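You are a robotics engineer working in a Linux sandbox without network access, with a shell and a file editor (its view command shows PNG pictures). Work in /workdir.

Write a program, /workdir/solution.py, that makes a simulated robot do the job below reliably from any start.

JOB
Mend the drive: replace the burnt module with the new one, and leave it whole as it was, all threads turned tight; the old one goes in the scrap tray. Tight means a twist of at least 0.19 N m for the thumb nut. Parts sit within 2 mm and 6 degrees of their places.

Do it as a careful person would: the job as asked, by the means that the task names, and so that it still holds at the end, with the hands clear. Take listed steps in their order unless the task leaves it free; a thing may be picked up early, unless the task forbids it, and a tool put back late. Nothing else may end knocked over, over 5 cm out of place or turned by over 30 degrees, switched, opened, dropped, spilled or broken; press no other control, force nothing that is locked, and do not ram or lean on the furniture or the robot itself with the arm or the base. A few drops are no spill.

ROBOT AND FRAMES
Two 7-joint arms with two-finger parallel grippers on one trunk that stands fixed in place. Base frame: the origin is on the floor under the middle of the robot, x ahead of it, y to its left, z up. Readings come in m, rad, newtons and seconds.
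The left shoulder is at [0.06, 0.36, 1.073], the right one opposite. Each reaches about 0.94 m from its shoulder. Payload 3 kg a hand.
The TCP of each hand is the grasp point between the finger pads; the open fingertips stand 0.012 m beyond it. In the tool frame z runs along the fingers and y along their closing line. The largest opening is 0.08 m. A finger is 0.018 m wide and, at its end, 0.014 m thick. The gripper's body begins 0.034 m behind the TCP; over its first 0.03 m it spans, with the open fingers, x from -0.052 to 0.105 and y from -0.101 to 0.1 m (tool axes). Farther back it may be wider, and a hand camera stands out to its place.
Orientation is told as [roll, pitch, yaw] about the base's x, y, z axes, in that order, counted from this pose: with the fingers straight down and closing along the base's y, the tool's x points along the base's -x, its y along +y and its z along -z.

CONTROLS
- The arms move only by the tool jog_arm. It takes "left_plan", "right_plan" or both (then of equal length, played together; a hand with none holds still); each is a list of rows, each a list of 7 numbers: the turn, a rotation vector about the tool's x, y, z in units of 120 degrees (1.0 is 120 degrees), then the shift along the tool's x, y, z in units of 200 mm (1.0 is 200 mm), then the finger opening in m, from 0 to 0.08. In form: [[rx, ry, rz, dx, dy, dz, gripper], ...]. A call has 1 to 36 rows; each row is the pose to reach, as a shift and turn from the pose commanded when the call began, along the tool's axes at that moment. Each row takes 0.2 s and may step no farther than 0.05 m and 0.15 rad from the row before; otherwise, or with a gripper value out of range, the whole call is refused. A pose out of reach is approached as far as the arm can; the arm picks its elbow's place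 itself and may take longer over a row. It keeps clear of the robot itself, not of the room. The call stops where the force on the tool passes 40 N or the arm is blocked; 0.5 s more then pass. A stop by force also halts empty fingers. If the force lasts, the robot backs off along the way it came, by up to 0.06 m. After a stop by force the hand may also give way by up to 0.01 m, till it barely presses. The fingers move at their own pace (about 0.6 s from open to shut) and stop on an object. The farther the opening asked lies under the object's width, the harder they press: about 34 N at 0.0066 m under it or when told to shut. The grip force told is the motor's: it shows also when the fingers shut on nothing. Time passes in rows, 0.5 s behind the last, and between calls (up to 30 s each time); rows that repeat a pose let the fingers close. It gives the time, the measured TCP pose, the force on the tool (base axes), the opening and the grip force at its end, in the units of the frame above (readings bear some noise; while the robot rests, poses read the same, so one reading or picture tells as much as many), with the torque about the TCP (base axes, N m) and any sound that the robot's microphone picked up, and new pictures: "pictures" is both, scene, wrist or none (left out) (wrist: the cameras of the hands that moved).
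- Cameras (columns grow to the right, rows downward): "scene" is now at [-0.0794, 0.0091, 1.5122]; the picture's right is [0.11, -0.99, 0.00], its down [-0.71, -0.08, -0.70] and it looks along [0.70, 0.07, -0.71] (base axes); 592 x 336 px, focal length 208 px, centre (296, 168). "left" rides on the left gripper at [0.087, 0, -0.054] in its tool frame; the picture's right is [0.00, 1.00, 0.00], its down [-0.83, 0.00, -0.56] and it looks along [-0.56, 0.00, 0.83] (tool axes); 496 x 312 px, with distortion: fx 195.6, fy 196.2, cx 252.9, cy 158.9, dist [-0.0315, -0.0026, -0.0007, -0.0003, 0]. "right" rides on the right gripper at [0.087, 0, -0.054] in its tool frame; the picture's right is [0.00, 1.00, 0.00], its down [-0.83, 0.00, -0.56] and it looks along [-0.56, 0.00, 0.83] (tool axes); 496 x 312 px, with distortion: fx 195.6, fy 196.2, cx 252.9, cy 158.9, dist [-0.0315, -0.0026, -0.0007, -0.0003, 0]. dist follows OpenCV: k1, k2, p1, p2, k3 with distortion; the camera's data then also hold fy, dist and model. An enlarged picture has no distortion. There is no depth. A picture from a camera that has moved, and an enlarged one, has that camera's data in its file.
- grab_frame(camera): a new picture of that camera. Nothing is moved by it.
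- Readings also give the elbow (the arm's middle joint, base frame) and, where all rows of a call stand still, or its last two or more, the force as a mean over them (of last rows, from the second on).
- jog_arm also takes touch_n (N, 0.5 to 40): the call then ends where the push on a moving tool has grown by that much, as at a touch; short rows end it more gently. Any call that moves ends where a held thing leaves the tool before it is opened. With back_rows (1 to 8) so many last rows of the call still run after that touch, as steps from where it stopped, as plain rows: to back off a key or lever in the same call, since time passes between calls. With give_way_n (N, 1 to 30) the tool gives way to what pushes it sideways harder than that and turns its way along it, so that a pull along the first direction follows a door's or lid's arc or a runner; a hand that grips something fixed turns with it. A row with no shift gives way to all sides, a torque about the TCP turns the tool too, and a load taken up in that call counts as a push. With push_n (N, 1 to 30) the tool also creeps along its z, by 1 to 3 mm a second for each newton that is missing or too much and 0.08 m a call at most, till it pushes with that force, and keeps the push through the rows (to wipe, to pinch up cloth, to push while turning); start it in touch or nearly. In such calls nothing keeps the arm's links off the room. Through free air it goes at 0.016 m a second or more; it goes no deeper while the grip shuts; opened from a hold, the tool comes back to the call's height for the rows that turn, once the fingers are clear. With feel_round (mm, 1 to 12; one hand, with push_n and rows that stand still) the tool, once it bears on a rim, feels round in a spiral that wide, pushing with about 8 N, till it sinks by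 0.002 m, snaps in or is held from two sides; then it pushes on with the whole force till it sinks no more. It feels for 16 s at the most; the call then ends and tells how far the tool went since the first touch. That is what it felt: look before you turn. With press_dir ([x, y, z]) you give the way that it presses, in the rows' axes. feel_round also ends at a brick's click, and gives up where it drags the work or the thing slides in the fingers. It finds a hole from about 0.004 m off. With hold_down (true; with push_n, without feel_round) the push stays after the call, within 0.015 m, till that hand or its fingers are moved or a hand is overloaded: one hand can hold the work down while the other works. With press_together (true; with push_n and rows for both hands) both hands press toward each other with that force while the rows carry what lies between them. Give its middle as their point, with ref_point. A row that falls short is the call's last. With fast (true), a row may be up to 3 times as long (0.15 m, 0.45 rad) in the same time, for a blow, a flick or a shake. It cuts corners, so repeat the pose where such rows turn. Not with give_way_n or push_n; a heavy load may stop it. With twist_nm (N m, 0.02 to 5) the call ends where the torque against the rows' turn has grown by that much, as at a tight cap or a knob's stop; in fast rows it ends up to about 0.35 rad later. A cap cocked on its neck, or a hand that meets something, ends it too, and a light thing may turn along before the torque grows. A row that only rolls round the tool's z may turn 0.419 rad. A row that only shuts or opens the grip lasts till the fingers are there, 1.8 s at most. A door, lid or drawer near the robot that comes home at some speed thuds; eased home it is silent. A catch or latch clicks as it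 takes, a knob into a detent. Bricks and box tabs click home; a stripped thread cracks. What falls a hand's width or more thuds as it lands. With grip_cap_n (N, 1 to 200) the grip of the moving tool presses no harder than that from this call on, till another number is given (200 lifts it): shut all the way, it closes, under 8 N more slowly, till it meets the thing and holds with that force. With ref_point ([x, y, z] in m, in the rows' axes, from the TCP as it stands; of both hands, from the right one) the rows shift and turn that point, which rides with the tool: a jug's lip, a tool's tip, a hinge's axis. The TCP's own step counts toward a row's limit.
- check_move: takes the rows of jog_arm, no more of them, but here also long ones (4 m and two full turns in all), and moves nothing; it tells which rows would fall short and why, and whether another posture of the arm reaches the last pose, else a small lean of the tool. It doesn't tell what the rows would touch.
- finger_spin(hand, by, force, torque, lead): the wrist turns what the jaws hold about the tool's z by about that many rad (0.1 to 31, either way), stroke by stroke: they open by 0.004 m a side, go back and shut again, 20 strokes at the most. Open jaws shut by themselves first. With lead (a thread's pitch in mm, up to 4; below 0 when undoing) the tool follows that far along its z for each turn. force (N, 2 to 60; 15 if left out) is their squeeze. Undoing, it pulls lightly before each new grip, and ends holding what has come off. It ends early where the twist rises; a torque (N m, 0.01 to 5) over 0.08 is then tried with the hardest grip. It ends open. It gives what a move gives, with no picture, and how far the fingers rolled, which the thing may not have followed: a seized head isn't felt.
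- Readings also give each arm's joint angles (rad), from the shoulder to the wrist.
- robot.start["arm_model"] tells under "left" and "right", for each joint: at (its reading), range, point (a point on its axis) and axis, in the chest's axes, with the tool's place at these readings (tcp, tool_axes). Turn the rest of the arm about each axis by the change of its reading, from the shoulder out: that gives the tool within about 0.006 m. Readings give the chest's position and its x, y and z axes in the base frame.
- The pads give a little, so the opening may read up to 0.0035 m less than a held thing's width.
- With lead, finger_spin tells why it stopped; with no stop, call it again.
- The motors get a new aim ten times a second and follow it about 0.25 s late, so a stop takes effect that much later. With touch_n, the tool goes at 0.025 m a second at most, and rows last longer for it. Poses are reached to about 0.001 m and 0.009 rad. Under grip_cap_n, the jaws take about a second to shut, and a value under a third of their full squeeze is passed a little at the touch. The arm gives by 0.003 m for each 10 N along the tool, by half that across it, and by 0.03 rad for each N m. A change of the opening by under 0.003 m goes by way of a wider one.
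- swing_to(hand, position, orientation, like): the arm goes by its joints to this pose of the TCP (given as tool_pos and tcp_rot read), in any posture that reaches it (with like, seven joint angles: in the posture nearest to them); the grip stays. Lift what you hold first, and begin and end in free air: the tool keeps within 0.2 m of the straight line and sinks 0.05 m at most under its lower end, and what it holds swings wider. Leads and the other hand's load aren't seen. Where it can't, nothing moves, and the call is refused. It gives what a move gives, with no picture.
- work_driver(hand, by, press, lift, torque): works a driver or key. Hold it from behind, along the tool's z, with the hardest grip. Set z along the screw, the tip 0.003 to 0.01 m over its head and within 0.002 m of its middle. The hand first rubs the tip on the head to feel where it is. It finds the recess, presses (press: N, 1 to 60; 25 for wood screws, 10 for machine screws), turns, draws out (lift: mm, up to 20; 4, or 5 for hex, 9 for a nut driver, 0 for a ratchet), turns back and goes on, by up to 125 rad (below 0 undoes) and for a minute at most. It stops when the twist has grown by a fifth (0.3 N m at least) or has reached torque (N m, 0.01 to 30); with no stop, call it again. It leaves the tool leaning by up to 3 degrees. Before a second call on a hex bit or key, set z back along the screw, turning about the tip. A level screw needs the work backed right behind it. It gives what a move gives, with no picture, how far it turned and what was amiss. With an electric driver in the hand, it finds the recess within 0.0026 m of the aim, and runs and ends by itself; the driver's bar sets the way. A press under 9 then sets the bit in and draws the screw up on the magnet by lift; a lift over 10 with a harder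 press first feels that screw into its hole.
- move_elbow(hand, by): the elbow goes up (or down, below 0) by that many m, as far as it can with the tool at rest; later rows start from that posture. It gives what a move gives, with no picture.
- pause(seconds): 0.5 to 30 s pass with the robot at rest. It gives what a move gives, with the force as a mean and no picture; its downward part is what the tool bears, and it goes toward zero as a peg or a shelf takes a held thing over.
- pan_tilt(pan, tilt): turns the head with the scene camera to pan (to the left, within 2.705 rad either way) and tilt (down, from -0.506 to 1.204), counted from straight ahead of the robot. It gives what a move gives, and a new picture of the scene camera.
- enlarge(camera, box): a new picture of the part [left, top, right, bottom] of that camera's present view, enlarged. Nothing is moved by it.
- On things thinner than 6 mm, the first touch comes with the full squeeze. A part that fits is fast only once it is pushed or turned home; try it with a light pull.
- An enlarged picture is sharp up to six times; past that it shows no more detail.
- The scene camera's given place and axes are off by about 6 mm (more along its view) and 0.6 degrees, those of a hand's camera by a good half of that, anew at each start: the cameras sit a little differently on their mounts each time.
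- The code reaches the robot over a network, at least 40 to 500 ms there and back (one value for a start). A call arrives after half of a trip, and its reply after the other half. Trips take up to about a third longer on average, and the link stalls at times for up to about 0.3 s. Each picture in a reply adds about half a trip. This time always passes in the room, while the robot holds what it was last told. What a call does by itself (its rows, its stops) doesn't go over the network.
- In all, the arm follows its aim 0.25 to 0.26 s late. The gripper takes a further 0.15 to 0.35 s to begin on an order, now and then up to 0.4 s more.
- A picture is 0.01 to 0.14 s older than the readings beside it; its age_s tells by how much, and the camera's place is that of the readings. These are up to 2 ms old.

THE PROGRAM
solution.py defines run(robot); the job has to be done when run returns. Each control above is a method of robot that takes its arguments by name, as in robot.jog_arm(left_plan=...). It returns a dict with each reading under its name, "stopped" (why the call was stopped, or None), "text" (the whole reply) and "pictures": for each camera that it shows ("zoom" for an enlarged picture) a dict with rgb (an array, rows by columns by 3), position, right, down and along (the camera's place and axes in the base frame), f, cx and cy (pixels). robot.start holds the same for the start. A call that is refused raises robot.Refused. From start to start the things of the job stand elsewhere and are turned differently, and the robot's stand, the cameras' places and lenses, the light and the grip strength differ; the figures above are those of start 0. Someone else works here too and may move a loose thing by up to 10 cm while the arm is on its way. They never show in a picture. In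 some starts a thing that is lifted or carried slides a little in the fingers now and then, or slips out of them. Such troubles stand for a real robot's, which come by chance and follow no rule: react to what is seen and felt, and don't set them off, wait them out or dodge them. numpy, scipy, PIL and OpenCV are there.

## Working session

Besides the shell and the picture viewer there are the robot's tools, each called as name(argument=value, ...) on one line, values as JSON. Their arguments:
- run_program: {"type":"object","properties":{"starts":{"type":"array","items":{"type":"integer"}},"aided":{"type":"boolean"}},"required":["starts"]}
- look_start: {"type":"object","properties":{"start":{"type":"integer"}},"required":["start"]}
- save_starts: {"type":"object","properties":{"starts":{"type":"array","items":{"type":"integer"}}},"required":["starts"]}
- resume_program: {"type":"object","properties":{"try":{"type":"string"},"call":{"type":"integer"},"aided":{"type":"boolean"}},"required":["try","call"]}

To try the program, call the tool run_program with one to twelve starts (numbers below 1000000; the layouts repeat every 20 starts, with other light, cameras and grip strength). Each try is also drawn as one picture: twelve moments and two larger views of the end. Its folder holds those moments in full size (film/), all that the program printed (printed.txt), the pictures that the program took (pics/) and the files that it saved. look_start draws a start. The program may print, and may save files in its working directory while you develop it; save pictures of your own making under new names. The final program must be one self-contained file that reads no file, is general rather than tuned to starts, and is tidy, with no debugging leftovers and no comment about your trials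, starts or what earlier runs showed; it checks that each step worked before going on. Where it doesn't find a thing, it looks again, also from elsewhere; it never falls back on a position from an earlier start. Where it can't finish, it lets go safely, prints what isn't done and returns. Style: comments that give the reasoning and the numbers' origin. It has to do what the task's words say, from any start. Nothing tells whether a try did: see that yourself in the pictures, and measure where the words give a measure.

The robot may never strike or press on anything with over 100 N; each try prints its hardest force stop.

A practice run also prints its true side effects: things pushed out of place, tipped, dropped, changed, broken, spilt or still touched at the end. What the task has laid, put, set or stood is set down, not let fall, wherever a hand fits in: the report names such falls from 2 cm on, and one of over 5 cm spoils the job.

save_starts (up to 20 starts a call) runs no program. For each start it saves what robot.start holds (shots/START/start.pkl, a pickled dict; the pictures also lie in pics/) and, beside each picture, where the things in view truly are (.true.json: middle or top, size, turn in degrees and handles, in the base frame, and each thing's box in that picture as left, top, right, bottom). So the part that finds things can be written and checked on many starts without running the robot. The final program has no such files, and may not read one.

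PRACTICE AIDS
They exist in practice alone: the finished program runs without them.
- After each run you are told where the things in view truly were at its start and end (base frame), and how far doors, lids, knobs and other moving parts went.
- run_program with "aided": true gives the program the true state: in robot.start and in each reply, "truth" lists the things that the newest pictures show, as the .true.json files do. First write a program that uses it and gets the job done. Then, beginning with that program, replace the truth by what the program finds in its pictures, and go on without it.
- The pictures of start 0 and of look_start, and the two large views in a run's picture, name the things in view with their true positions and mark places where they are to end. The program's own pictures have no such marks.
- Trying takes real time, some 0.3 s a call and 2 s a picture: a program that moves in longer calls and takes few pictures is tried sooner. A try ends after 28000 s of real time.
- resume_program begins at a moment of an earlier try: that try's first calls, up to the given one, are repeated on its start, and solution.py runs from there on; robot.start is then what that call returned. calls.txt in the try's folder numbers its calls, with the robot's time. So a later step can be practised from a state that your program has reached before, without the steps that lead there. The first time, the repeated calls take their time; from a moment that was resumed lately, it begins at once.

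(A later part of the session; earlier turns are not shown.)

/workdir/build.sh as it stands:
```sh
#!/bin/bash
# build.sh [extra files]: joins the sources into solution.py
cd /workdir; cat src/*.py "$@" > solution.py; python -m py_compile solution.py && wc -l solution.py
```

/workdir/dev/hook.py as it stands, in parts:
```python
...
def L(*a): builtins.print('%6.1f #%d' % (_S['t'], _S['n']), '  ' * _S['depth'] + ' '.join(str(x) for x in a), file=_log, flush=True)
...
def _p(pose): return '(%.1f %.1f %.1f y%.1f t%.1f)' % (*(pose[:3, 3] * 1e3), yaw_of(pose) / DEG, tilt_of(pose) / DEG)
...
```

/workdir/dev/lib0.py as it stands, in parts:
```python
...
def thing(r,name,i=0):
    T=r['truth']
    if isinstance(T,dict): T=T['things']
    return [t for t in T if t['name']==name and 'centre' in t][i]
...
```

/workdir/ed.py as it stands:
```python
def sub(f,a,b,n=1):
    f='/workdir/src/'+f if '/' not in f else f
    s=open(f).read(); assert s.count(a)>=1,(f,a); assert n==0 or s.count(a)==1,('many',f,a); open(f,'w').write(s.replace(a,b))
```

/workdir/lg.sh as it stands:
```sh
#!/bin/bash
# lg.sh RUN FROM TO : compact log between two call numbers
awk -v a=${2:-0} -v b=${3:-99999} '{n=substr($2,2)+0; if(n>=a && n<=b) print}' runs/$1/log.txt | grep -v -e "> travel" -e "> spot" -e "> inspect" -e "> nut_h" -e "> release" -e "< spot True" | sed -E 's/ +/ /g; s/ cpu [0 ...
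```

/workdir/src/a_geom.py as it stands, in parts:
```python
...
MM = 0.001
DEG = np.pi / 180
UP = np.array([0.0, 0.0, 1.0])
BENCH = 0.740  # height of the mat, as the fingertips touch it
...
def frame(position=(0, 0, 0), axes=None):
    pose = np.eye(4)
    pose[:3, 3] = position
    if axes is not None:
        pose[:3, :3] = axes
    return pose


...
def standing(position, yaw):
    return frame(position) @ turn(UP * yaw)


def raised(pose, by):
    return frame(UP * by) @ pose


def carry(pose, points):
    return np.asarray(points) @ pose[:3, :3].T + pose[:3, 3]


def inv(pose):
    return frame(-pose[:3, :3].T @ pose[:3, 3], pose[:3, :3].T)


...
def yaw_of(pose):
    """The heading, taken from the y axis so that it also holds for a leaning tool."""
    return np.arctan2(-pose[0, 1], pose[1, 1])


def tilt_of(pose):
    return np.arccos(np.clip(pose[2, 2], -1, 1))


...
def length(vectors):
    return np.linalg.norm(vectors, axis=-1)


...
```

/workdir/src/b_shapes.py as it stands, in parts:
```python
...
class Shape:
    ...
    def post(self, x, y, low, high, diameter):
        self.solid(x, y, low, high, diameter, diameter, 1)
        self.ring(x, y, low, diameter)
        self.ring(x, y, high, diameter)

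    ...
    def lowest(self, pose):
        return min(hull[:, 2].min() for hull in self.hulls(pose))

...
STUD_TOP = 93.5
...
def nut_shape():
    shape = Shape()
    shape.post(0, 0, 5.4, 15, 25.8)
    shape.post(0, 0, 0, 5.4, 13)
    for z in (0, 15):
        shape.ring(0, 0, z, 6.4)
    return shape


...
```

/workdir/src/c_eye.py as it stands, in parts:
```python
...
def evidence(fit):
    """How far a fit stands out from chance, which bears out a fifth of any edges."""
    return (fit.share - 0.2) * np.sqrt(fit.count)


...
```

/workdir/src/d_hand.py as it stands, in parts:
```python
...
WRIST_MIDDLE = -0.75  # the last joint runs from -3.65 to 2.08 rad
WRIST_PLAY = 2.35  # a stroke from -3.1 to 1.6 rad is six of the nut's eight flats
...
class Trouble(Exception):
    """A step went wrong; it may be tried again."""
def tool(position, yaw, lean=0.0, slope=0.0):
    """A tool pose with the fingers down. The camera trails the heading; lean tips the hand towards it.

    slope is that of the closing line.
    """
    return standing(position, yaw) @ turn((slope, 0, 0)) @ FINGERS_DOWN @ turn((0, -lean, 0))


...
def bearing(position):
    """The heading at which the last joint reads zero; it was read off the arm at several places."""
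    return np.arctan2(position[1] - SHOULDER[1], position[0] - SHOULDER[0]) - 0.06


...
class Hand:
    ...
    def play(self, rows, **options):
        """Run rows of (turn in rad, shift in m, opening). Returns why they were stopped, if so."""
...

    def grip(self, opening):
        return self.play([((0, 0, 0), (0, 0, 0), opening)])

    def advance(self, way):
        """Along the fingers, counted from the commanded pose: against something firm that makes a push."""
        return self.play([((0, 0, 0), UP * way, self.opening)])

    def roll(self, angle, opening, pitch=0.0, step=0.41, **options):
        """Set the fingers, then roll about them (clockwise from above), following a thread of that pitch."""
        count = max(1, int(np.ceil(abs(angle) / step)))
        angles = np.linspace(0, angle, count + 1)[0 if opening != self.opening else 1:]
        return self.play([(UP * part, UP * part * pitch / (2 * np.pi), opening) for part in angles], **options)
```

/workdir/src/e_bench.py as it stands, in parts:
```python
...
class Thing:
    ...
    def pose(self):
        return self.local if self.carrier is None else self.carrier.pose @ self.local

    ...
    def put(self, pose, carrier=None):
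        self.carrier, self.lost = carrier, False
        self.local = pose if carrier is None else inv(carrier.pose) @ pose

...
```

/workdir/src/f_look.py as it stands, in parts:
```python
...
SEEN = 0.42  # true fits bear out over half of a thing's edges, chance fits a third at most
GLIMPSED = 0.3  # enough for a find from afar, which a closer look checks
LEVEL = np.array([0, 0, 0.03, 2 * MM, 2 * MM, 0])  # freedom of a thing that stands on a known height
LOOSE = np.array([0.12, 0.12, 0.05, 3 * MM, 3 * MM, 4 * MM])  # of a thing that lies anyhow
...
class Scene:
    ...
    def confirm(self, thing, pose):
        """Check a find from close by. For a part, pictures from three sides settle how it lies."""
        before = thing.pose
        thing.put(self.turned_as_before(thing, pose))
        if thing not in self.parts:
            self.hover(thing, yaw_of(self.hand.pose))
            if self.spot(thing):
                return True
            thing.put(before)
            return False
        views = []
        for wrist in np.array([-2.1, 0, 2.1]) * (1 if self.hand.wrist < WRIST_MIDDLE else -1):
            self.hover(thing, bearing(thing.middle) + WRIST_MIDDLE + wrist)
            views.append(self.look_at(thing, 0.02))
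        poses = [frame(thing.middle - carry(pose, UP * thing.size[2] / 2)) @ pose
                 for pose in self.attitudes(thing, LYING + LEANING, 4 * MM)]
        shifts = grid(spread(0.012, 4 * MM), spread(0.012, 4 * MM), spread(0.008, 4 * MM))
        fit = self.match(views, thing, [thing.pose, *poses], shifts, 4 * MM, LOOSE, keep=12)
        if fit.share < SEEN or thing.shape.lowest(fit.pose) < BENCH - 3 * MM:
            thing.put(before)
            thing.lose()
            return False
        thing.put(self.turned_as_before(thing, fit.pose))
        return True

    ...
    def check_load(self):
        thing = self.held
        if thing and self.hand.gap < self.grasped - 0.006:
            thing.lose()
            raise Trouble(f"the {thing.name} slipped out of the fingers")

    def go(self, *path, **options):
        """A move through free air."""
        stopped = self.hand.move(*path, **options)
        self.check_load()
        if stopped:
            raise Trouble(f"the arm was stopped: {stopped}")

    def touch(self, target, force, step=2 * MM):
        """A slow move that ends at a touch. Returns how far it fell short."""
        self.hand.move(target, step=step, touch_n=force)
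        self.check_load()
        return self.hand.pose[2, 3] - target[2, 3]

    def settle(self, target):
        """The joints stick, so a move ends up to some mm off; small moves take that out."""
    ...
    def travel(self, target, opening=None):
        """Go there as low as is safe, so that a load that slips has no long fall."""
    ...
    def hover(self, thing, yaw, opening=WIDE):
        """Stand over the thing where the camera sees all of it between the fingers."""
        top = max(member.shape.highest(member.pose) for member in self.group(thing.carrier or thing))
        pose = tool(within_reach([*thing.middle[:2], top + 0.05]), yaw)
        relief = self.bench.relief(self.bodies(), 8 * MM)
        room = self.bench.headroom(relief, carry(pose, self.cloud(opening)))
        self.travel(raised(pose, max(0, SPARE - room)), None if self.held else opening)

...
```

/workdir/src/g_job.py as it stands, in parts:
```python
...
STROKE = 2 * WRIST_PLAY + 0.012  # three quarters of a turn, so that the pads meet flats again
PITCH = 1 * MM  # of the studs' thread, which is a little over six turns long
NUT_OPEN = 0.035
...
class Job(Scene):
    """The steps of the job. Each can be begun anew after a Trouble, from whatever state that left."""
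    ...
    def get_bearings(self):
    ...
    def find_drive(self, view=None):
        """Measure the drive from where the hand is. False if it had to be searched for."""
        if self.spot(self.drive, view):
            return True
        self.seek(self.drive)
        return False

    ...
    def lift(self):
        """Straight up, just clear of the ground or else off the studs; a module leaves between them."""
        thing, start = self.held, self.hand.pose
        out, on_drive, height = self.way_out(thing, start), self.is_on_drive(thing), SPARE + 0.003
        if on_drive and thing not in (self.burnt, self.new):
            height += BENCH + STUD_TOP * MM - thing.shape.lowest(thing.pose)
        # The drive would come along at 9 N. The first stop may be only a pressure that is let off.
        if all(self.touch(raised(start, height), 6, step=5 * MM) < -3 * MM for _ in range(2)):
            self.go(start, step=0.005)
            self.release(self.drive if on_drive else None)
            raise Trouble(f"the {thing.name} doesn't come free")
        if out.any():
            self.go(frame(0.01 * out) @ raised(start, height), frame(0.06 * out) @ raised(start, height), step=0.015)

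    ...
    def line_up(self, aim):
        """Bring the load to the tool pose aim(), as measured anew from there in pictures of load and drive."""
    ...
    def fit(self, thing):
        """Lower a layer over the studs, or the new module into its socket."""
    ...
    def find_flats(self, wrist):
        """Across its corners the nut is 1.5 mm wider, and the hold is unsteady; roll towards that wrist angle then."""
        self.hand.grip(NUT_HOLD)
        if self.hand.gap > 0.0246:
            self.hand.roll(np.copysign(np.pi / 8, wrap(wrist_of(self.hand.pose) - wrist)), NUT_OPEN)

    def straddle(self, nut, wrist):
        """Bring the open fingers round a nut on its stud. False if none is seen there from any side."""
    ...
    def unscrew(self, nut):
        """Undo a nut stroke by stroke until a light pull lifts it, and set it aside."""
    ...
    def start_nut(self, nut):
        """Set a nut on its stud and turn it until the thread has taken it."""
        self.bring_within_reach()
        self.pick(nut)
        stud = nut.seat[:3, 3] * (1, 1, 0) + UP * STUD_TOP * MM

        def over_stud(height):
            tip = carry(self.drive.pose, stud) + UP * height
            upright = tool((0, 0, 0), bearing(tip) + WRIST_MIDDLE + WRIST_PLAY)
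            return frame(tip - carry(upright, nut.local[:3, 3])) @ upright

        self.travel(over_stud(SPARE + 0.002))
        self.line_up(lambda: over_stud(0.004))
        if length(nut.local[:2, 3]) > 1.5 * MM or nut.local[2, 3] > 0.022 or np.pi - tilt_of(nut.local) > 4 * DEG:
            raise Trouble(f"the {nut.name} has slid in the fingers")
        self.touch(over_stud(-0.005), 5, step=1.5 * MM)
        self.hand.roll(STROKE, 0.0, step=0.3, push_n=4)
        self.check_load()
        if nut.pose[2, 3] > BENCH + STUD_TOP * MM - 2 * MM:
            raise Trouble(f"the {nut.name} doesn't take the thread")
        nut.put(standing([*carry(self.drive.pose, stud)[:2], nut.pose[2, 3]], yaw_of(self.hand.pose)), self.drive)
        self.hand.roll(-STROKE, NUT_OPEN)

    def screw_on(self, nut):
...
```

```bash
cd /workdir; ./lg.sh 027_start19 108 129 | grep jog | cut -c1-175; echo;  ./lg.sh 027_start8 107 135 | grep -e "< loose" -e "< held" -e "< confirm" -e TROUBLE -e "> unscrew" -e "touch" | cut -c1-165; grep -n "^10[2-5] " runs/027_start8/calls.txt | cut -c1-300
```

```text
269.8 #108 jog n2 rz-0.02 d [-0.6 0.1 29.5] g64.0 -> [757.2 73.5 852.] j7 0.72 gap 63.8 F [-0.8, 0.4, 0.2] Tz 0.0 
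270.8 #109 jog n2 rz-0.00 d [-0.9 -1.4 10.] g64.0 -> [758.7 72.4 842.2] j7 0.72 gap 63.8 F [-0.5, -0.2, 1.5] Tz -0.02 
272.2 #110 jog n4 rz-0.00 d [-0. 0.2 15.7] g64.0 {'touch_n': 10} -> [758.2 71.9 826.4] j7 0.73 gap 63.8 F [0.2, 0.0, -0.2] Tz 0.0 
273.9 #111 jog n1 rz0.00 d [0. 0. 0.] g0.0 -> [758.1 72.3 826.1] j7 0.73 gap 49.0 F [-4.0, 1.8, 0.1] Tz -0.02 
275.1 #112 jog n8 rz0.00 d [-0.1 0.1 -38.] g0.0 {'touch_n': 6} -> [757.9 72.5 830.4] j7 0.73 gap 49.0 F [-1.0, 1.3, -0.1] Tz 0.03 TOUCH3ged by as much 
276.7 #113 jog n7 rz0.00 d [-0.3 -0.2 -33.7] g0.0 {'touch_n': 6} -> [758.5 72.6 843.9] j7 0.73 gap 49.0 F [-1.5, -0.3, 0.3] Tz 0.0 TOUCH5ged by as much 
278.1 #114 jog n4 rz0.00 d [0.5 -0.2 17.8] g0.0 -> [757.6 72.2 826.] j7 0.73 gap 49.0 F [0.8, -0.1, -0.3] Tz -0.02 
279.4 #115 jog n1 rz0.00 d [0. 0. 0.] g60.0 -> [757.5 72.2 825.9] j7 0.73 gap 59.9 F [0.2, 0.7, 0.3] Tz 0.04 
280.8 #116 jog n4 rz0.00 d [-0.2 0.1 -30.1] g60.0 -> [757.7 72.8 856.5] j7 0.73 gap 59.9 F [-0.4, 0.4, 0.7] Tz 0.0 
282.0 #117 jog n1 rz0.00 d [0. 0. 0.] g69.9 -> [757.7 71.9 856.4] j7 0.73 gap 70.0 F [0.8, -0.7, 0.0] Tz 0.01 
283.4 #118 jog n4 rz0.00 d [-0.1 0.1 -30.] g69.9 -> [755.9 72. 886.] j7 0.73 gap 70.0 F [0.4, -0.4, -0.1] Tz 0.0 
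284.4 #119 jog n2 rz-0.00 d [-1.7 -0.4 3.2] g80.0 -> [758.6 71.9 883.4] j7 0.72 gap 80.1 F [-1.4, -0.4, -0.2] Tz -0.02 
286.9 #121 jog n2 rz-0.00 d [-0.3 0.8 31.7] g64.0 -> [759.1 72.3 851.4] j7 0.74 gap 64.0 F [-0.7, 0.6, 0.1] Tz 0.02 
287.7 #122 jog n1 rz0.01 d [0.5 0. 9.7] g64.0 -> [759.4 72.8 842.3] j7 0.73 gap 64.0 F [0.0, 0.1, 1.0] Tz 0.0 
288.5 #123 jog n1 rz-0.00 d [0.9 -0.3 0.6] g64.0 -> [758.9 71.3 841.8] j7 0.73 gap 64.0 F [-0.3, -0.2, 0.1] Tz 0.0 
289.3 #124 jog n1 rz-0.00 d [-0.1 0.9 0.1] g64.0 -> [759.2 72. 842.5] j7 0.73 gap 64.0 F [0.6, -0.6, 0.4] Tz 0.0 
290.9 #125 jog n5 rz0.01 d [0.5 0.4 16.5] g64.0 {'touch_n': 10} -> [757.4 72.7 825.9] j7 0.73 gap 64.0 F [-0.3, -0.3, 1.1] Tz 0.0 
291.8 #126 jog n1 rz-0.01 d [-1.1 -0.9 -0.1] g64.0 -> [758.2 72.6 825.4] j7 0.73 gap 64.0 F [0.4, 0.1, -0.1] Tz 0.01 
293.5 #127 jog n1 rz0.00 d [0. 0. 0.] g0.0 -> [758.2 72.5 825.3] j7 0.73 gap 49.2 F [0.0, 0.0, 0.4] Tz 0.0 
295.7 #128 jog n8 rz0.00 d [0.2 0.1 -39.] g0.0 {'touch_n': 6} -> [759.4 72.5 863.4] j7 0.73 gap 49.2 F [0.4, 0.2, 0.4] Tz 0.0 

315.4 #107 > unscrew first nut
340.0 #116 < confirm True (553.0 14.2 752.4 y-164.6 t90.5) ERR [-0.5 0.6 0.3] y-13.6 tilt 90
340.0 #116 < loose (559.6 1.6 759.2 y117.8 t150.0) lean 30 w 24.5 rest 0.20
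353.2 #119 jog n7 rz0.00 d [12.8 0.7 21.7] g38.5 {'touch_n': 10} -> [559.3 2. 759.3] j7 -3.17 gap 38.8 F [0.2, 1.0, -0.3] Tz -0.03 
356.6 #121 jog n4 rz0.00 d [-8.5 -0.1 -14.7] g0.0 {'touch_n': 6} -> [559.3 2.6 776.1] j7 -3.17 gap 23.2 F [0.1, -0.4, 0.0] Tz 0.01 
356.6 #122 < held True first nut tool off grip [-7.5 0.2 1.5] [0. 60.9 0.] ERR [-0.2 0.9 0.4] y-14.5 tilt 90
363.9 #124 < held True first nut tool off grip [-7.5 0.3 0.4] [0. 60. 0.] ERR [-1.1 0.2 -2.8] y-22.2 tilt 9
368.2 #125 jog n11 rz-0.00 d [-15.8 0.2 13.3] g0.0 {'touch_n': 5} -> [554.1 11.3 755.7] j7 -0.57 gap 23.2 F [0.6, 0.0, 0.1] Tz 0.03 TOUCH11ged by as muc 
384.2 #133 jog n5 rz-0.00 d [-0.4 0.2 17.9] g38.5 {'touch_n': 10} -> [558.3 9.7 754.8] j7 -0.08 gap 37.9 F [0.2, 0.1, 0.0] Tz 0.0 
102:102 308.7 s jog_arm
103:103 309.8 s jog_arm
104:104 311.1 s jog_arm
105:105 312.2 s jog_arm
```

```bash
cd /workdir; cat > dev/x_feel.py <<'E'


def _trials(self):
    nut = self.held
    stud = nut.seat[:3, 3] * (1, 1, 0) + UP * STUD_TOP * MM
    def over_stud(height):
        tip = carry(self.drive.pose, stud) + UP * height
        upright = tool((0, 0, 0), bearing(tip) + WRIST_MIDDLE + WRIST_PLAY)
        return frame(tip - carry(upright, nut.local[:3, 3])) @ upright
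    self.travel(over_stud(0.016))
    for dx, dy in ((0, 0), (1, 0), (-1, 0), (2, 0), (-2, 0), (0, 1.5), (0, -1.5), (3, 0), (0, 0)):
        self.line_up(lambda: over_stud(0.004))
        off = frame((dx * MM, dy * MM, 0))
        self.settle(over_stud(0.004) @ off)
        self.touch(over_stud(-0.006) @ off, 5, step=1.5 * MM)
        rel = lambda: np.round((inv(over_stud(0)) @ self.hand.pose)[:3, 3] * 1e3, 1)
        a = rel(); t = _S['t']
        self.hand.play([((0, 0, 0), (0, 0, 0), 0.0)], push_n=5, feel_round=3)
        L('TRIAL', dx, dy, 'touch', a, 'felt', rel(), 'dt %.1f' % (_S['t'] - t), 'local', np.round(nut.local[:3, 3] * 1e3, 1), '|', _S['last']['stopped'], '|', [l for l in _S['last']['text'].split('\n') if 'feel' in l or 'felt' in l or 'sank' in l])
        self.check_load()
        self.go(raised(self.hand.pose, 0.009), step=0.003)
    raise SystemExit
def _run(robot):
    job = Job(robot); job.get_bearings(); Job.park = _trials
    try: job.unscrew(job.nuts[0])
    except SystemExit: pass
E
./build.sh dev/hook.py dev/x_feel.py
```

```text
1897 solution.py
```

run_program(starts=[2,5,7,13], aided=true)

```text
start 2: the program ran to its end; ended at 278 s after 130 calls; force stops 0; side effects: wj drive nut1 is still touched; picture: runs/028_start2/film.png
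truly, at the start (base frame, m): motor drive middle [0.66, 0.194, 0.787], turned -119.0 degrees; new module middle [0.415, 0.03, 0.755], turned -27.0 degrees; drive heat sink middle [0.66, 0.193, 0.786], turned -119.0 degrees; drive fan middle [0.66, 0.193, 0.805], turned -119.0 degrees; finger guard middle [0.66, 0.194, 0.818], turned -119.0 degrees; thumb nut middle [0.677, 0.225, 0.83], turned -119.0 degrees; thumb nut middle [0.643, 0.162, 0.83], turned -119.0 degrees; scrap tray top [0.53, -0.049, 0.744], turned -135.0 degrees; spares plate middle [0.415, 0.03, 0.744], turned -117.0 degrees; scrap tray middle [0.53, -0.049, 0.752], turned -135.0 degrees
truly, at the end (base frame, m): motor drive middle [0.65, 0.191, 0.787], turned -125.0 degrees; new module middle [0.415, 0.03, 0.755], turned -27.0 degrees; drive heat sink middle [0.65, 0.191, 0.786], turned -125.0 degrees; drive fan middle [0.65, 0.191, 0.805], turned -125.0 degrees; finger guard middle [0.65, 0.191, 0.818], turned -125.0 degrees; thumb nut middle [0.671, 0.221, 0.83], turned -125.0 degrees; thumb nut middle [0.63, 0.162, 0.845], turned 136.0 degrees; burnt module middle [0.65, 0.191, 0.767], turned -125.0 degrees; scrap tray top [0.53, -0.049, 0.744], turned -135.0 degrees; motor drive leaflet middle [0.814, -0.012, 0.873], turned -136.0 degrees; scrap tray middle [0.53, -0.049, 0.752], turned -135.0 degrees; spares plate middle [0.415, 0.03, 0.744], turned -117.0 degrees; mini reel middle [0.919, 0.356, 0.793], turned -135.0 degrees; placer nozzle middle [0.868, 0.442, 0.769], turned -135.0 degrees; mini reel middle [0.943, 0.38, 0.793], turned -135.0 degrees; reel stand middle [0.933, 0.414, 0.751], turned -135.0 degrees

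start 5: the program ran to its end; ended at 295 s after 128 calls; force stops 0; side effects: wj drive nut1 is still touched; picture: runs/028_start5/film.png
truly, at the start (base frame, m): motor drive middle [0.745, 0.137, 0.787], turned -90.0 degrees; new module middle [0.505, -0.022, 0.755], turned -41.0 degrees; drive heat sink middle [0.745, 0.137, 0.786], turned -90.0 degrees; drive fan middle [0.745, 0.137, 0.805], turned -90.0 degrees; finger guard middle [0.745, 0.137, 0.818], turned -90.0 degrees; thumb nut middle [0.745, 0.173, 0.83], turned -90.0 degrees; thumb nut middle [0.745, 0.101, 0.83], turned -90.0 degrees; scrap tray top [0.601, -0.12, 0.744], turned -135.0 degrees; scrap tray middle [0.601, -0.12, 0.752], turned -135.0 degrees; spares plate middle [0.505, -0.022, 0.744], turned -131.0 degrees; motor drive leaflet middle [0.874, -0.086, 0.873], turned -134.0 degrees
truly, at the end (base frame, m): motor drive middle [0.733, 0.133, 0.787], turned -100.0 degrees; new module middle [0.505, -0.022, 0.755], turned -41.0 degrees; drive heat sink middle [0.733, 0.133, 0.786], turned -100.0 degrees; drive fan middle [0.733, 0.133, 0.805], turned -100.0 degrees; finger guard middle [0.733, 0.133, 0.818], turned -100.0 degrees; thumb nut middle [0.739, 0.169, 0.83], turned -100.0 degrees; thumb nut middle [0.727, 0.098, 0.845], turned 180.0 degrees; burnt module middle [0.733, 0.133, 0.767], turned -100.0 degrees; scrap tray top [0.601, -0.12, 0.744], turned -135.0 degrees; motor drive leaflet middle [0.874, -0.086, 0.873], turned -134.0 degrees; scrap tray middle [0.601, -0.12, 0.752], turned -135.0 degrees; spares plate middle [0.505, -0.022, 0.744], turned -131.0 degrees; mini reel middle [0.989, 0.285, 0.793], turned -135.0 degrees; placer nozzle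 middle [0.938, 0.371, 0.769], turned -135.0 degrees; mini reel middle [1.013, 0.309, 0.793], turned -135.0 degrees; reel stand middle [1.003, 0.343, 0.751], turned -135.0 degrees

start 7: the program ran to its end; ended at 247 s after 131 calls; force stops 0; side effects: wj drive nut1 is still touched; picture: runs/028_start7/film.png
truly, at the start (base frame, m): motor drive middle [0.64, 0.216, 0.787], turned -133.0 degrees; new module middle [0.394, 0.021, 0.755], turned -50.0 degrees; drive heat sink middle [0.641, 0.216, 0.786], turned -133.0 degrees; drive fan middle [0.641, 0.216, 0.805], turned -133.0 degrees; finger guard middle [0.64, 0.216, 0.818], turned -133.0 degrees; thumb nut middle [0.665, 0.242, 0.83], turned -133.0 degrees; thumb nut middle [0.616, 0.19, 0.83], turned -133.0 degrees; scrap tray top [0.527, -0.084, 0.744], turned -148.0 degrees; motor drive leaflet middle [0.808, -0.059, 0.873], turned -134.0 degrees; scrap tray middle [0.527, -0.084, 0.752], turned -148.0 degrees
truly, at the end (base frame, m): motor drive middle [0.633, 0.215, 0.787], turned -136.0 degrees; new module middle [0.394, 0.021, 0.755], turned -50.0 degrees; drive heat sink middle [0.633, 0.215, 0.786], turned -136.0 degrees; drive fan middle [0.633, 0.215, 0.805], turned -136.0 degrees; finger guard middle [0.632, 0.214, 0.818], turned -136.0 degrees; thumb nut middle [0.659, 0.24, 0.83], turned -136.0 degrees; thumb nut middle [0.608, 0.19, 0.846], turned 138.0 degrees; burnt module middle [0.633, 0.215, 0.767], turned -136.0 degrees; scrap tray top [0.527, -0.084, 0.744], turned -148.0 degrees; spares plate middle [0.394, 0.021, 0.744], turned -140.0 degrees; scrap tray middle [0.527, -0.084, 0.752], turned -148.0 degrees; motor drive leaflet middle [0.808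, -0.059, 0.873], turned -134.0 degrees; placer nozzle middle [0.868, 0.371, 0.769], turned -135.0 degrees; mini reel middle [0.919, 0.285, 0.793], turned -135.0 degrees; mini reel middle [0.943, 0.309, 0.793], turned -135.0 degrees; reel stand middle [0.933, 0.343, 0.751], turned -135.0 degrees

start 13: the program ran to its end; ended at 258 s after 128 calls; force stops 0; side effects: wj drive nut1 is still touched; picture: runs/028_start13/film.png
truly, at the start (base frame, m): motor drive middle [0.637, 0.193, 0.787], turned -87.0 degrees; new module middle [0.416, -0.018, 0.755], turned -36.0 degrees; drive heat sink middle [0.637, 0.193, 0.786], turned -87.0 degrees; drive fan middle [0.637, 0.193, 0.805], turned -87.0 degrees; finger guard middle [0.637, 0.193, 0.818], turned -87.0 degrees; thumb nut middle [0.635, 0.229, 0.83], turned -87.0 degrees; thumb nut middle [0.639, 0.157, 0.83], turned -87.0 degrees; scrap tray top [0.53, -0.12, 0.744], turned -135.0 degrees; motor drive leaflet middle [0.824, -0.078, 0.873], turned -136.0 degrees; scrap tray middle [0.53, -0.12, 0.752], turned -135.0 degrees; spares plate middle [0.416, -0.018, 0.744], turned -126.0 degrees
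truly, at the end (base frame, m): motor drive middle [0.631, 0.192, 0.787], turned -91.0 degrees; new module middle [0.416, -0.018, 0.755], turned -36.0 degrees; drive heat sink middle [0.631, 0.192, 0.786], turned -91.0 degrees; drive fan middle [0.631, 0.192, 0.805], turned -91.0 degrees; finger guard middle [0.631, 0.191, 0.818], turned -91.0 degrees; thumb nut middle [0.632, 0.228, 0.83], turned -91.0 degrees; thumb nut middle [0.63, 0.156, 0.846], turned -179.0 degrees; burnt module middle [0.631, 0.192, 0.767], turned -91.0 degrees; scrap tray top [0.53, -0.12, 0.744], turned -135.0 degrees; motor drive leaflet middle [0.824, -0.078, 0.873], turned -136.0 degrees; spares plate middle [0.416, -0.018, 0.744], turned -126.0 degrees; scrap tray middle [0.53, -0.12, 0.752], turned -135.0 degrees; mini reel middle [0.919, 0.285, 0.793], turned -135.0 degrees; placer nozzle middle [0.868, 0.371, 0.769], turned -135.0 degrees; mini reel middle [0.943, 0.309, 0.793], turned -135.0 degrees; reel stand middle [0.933, 0.343, 0.751], turned -135.0 degrees
```

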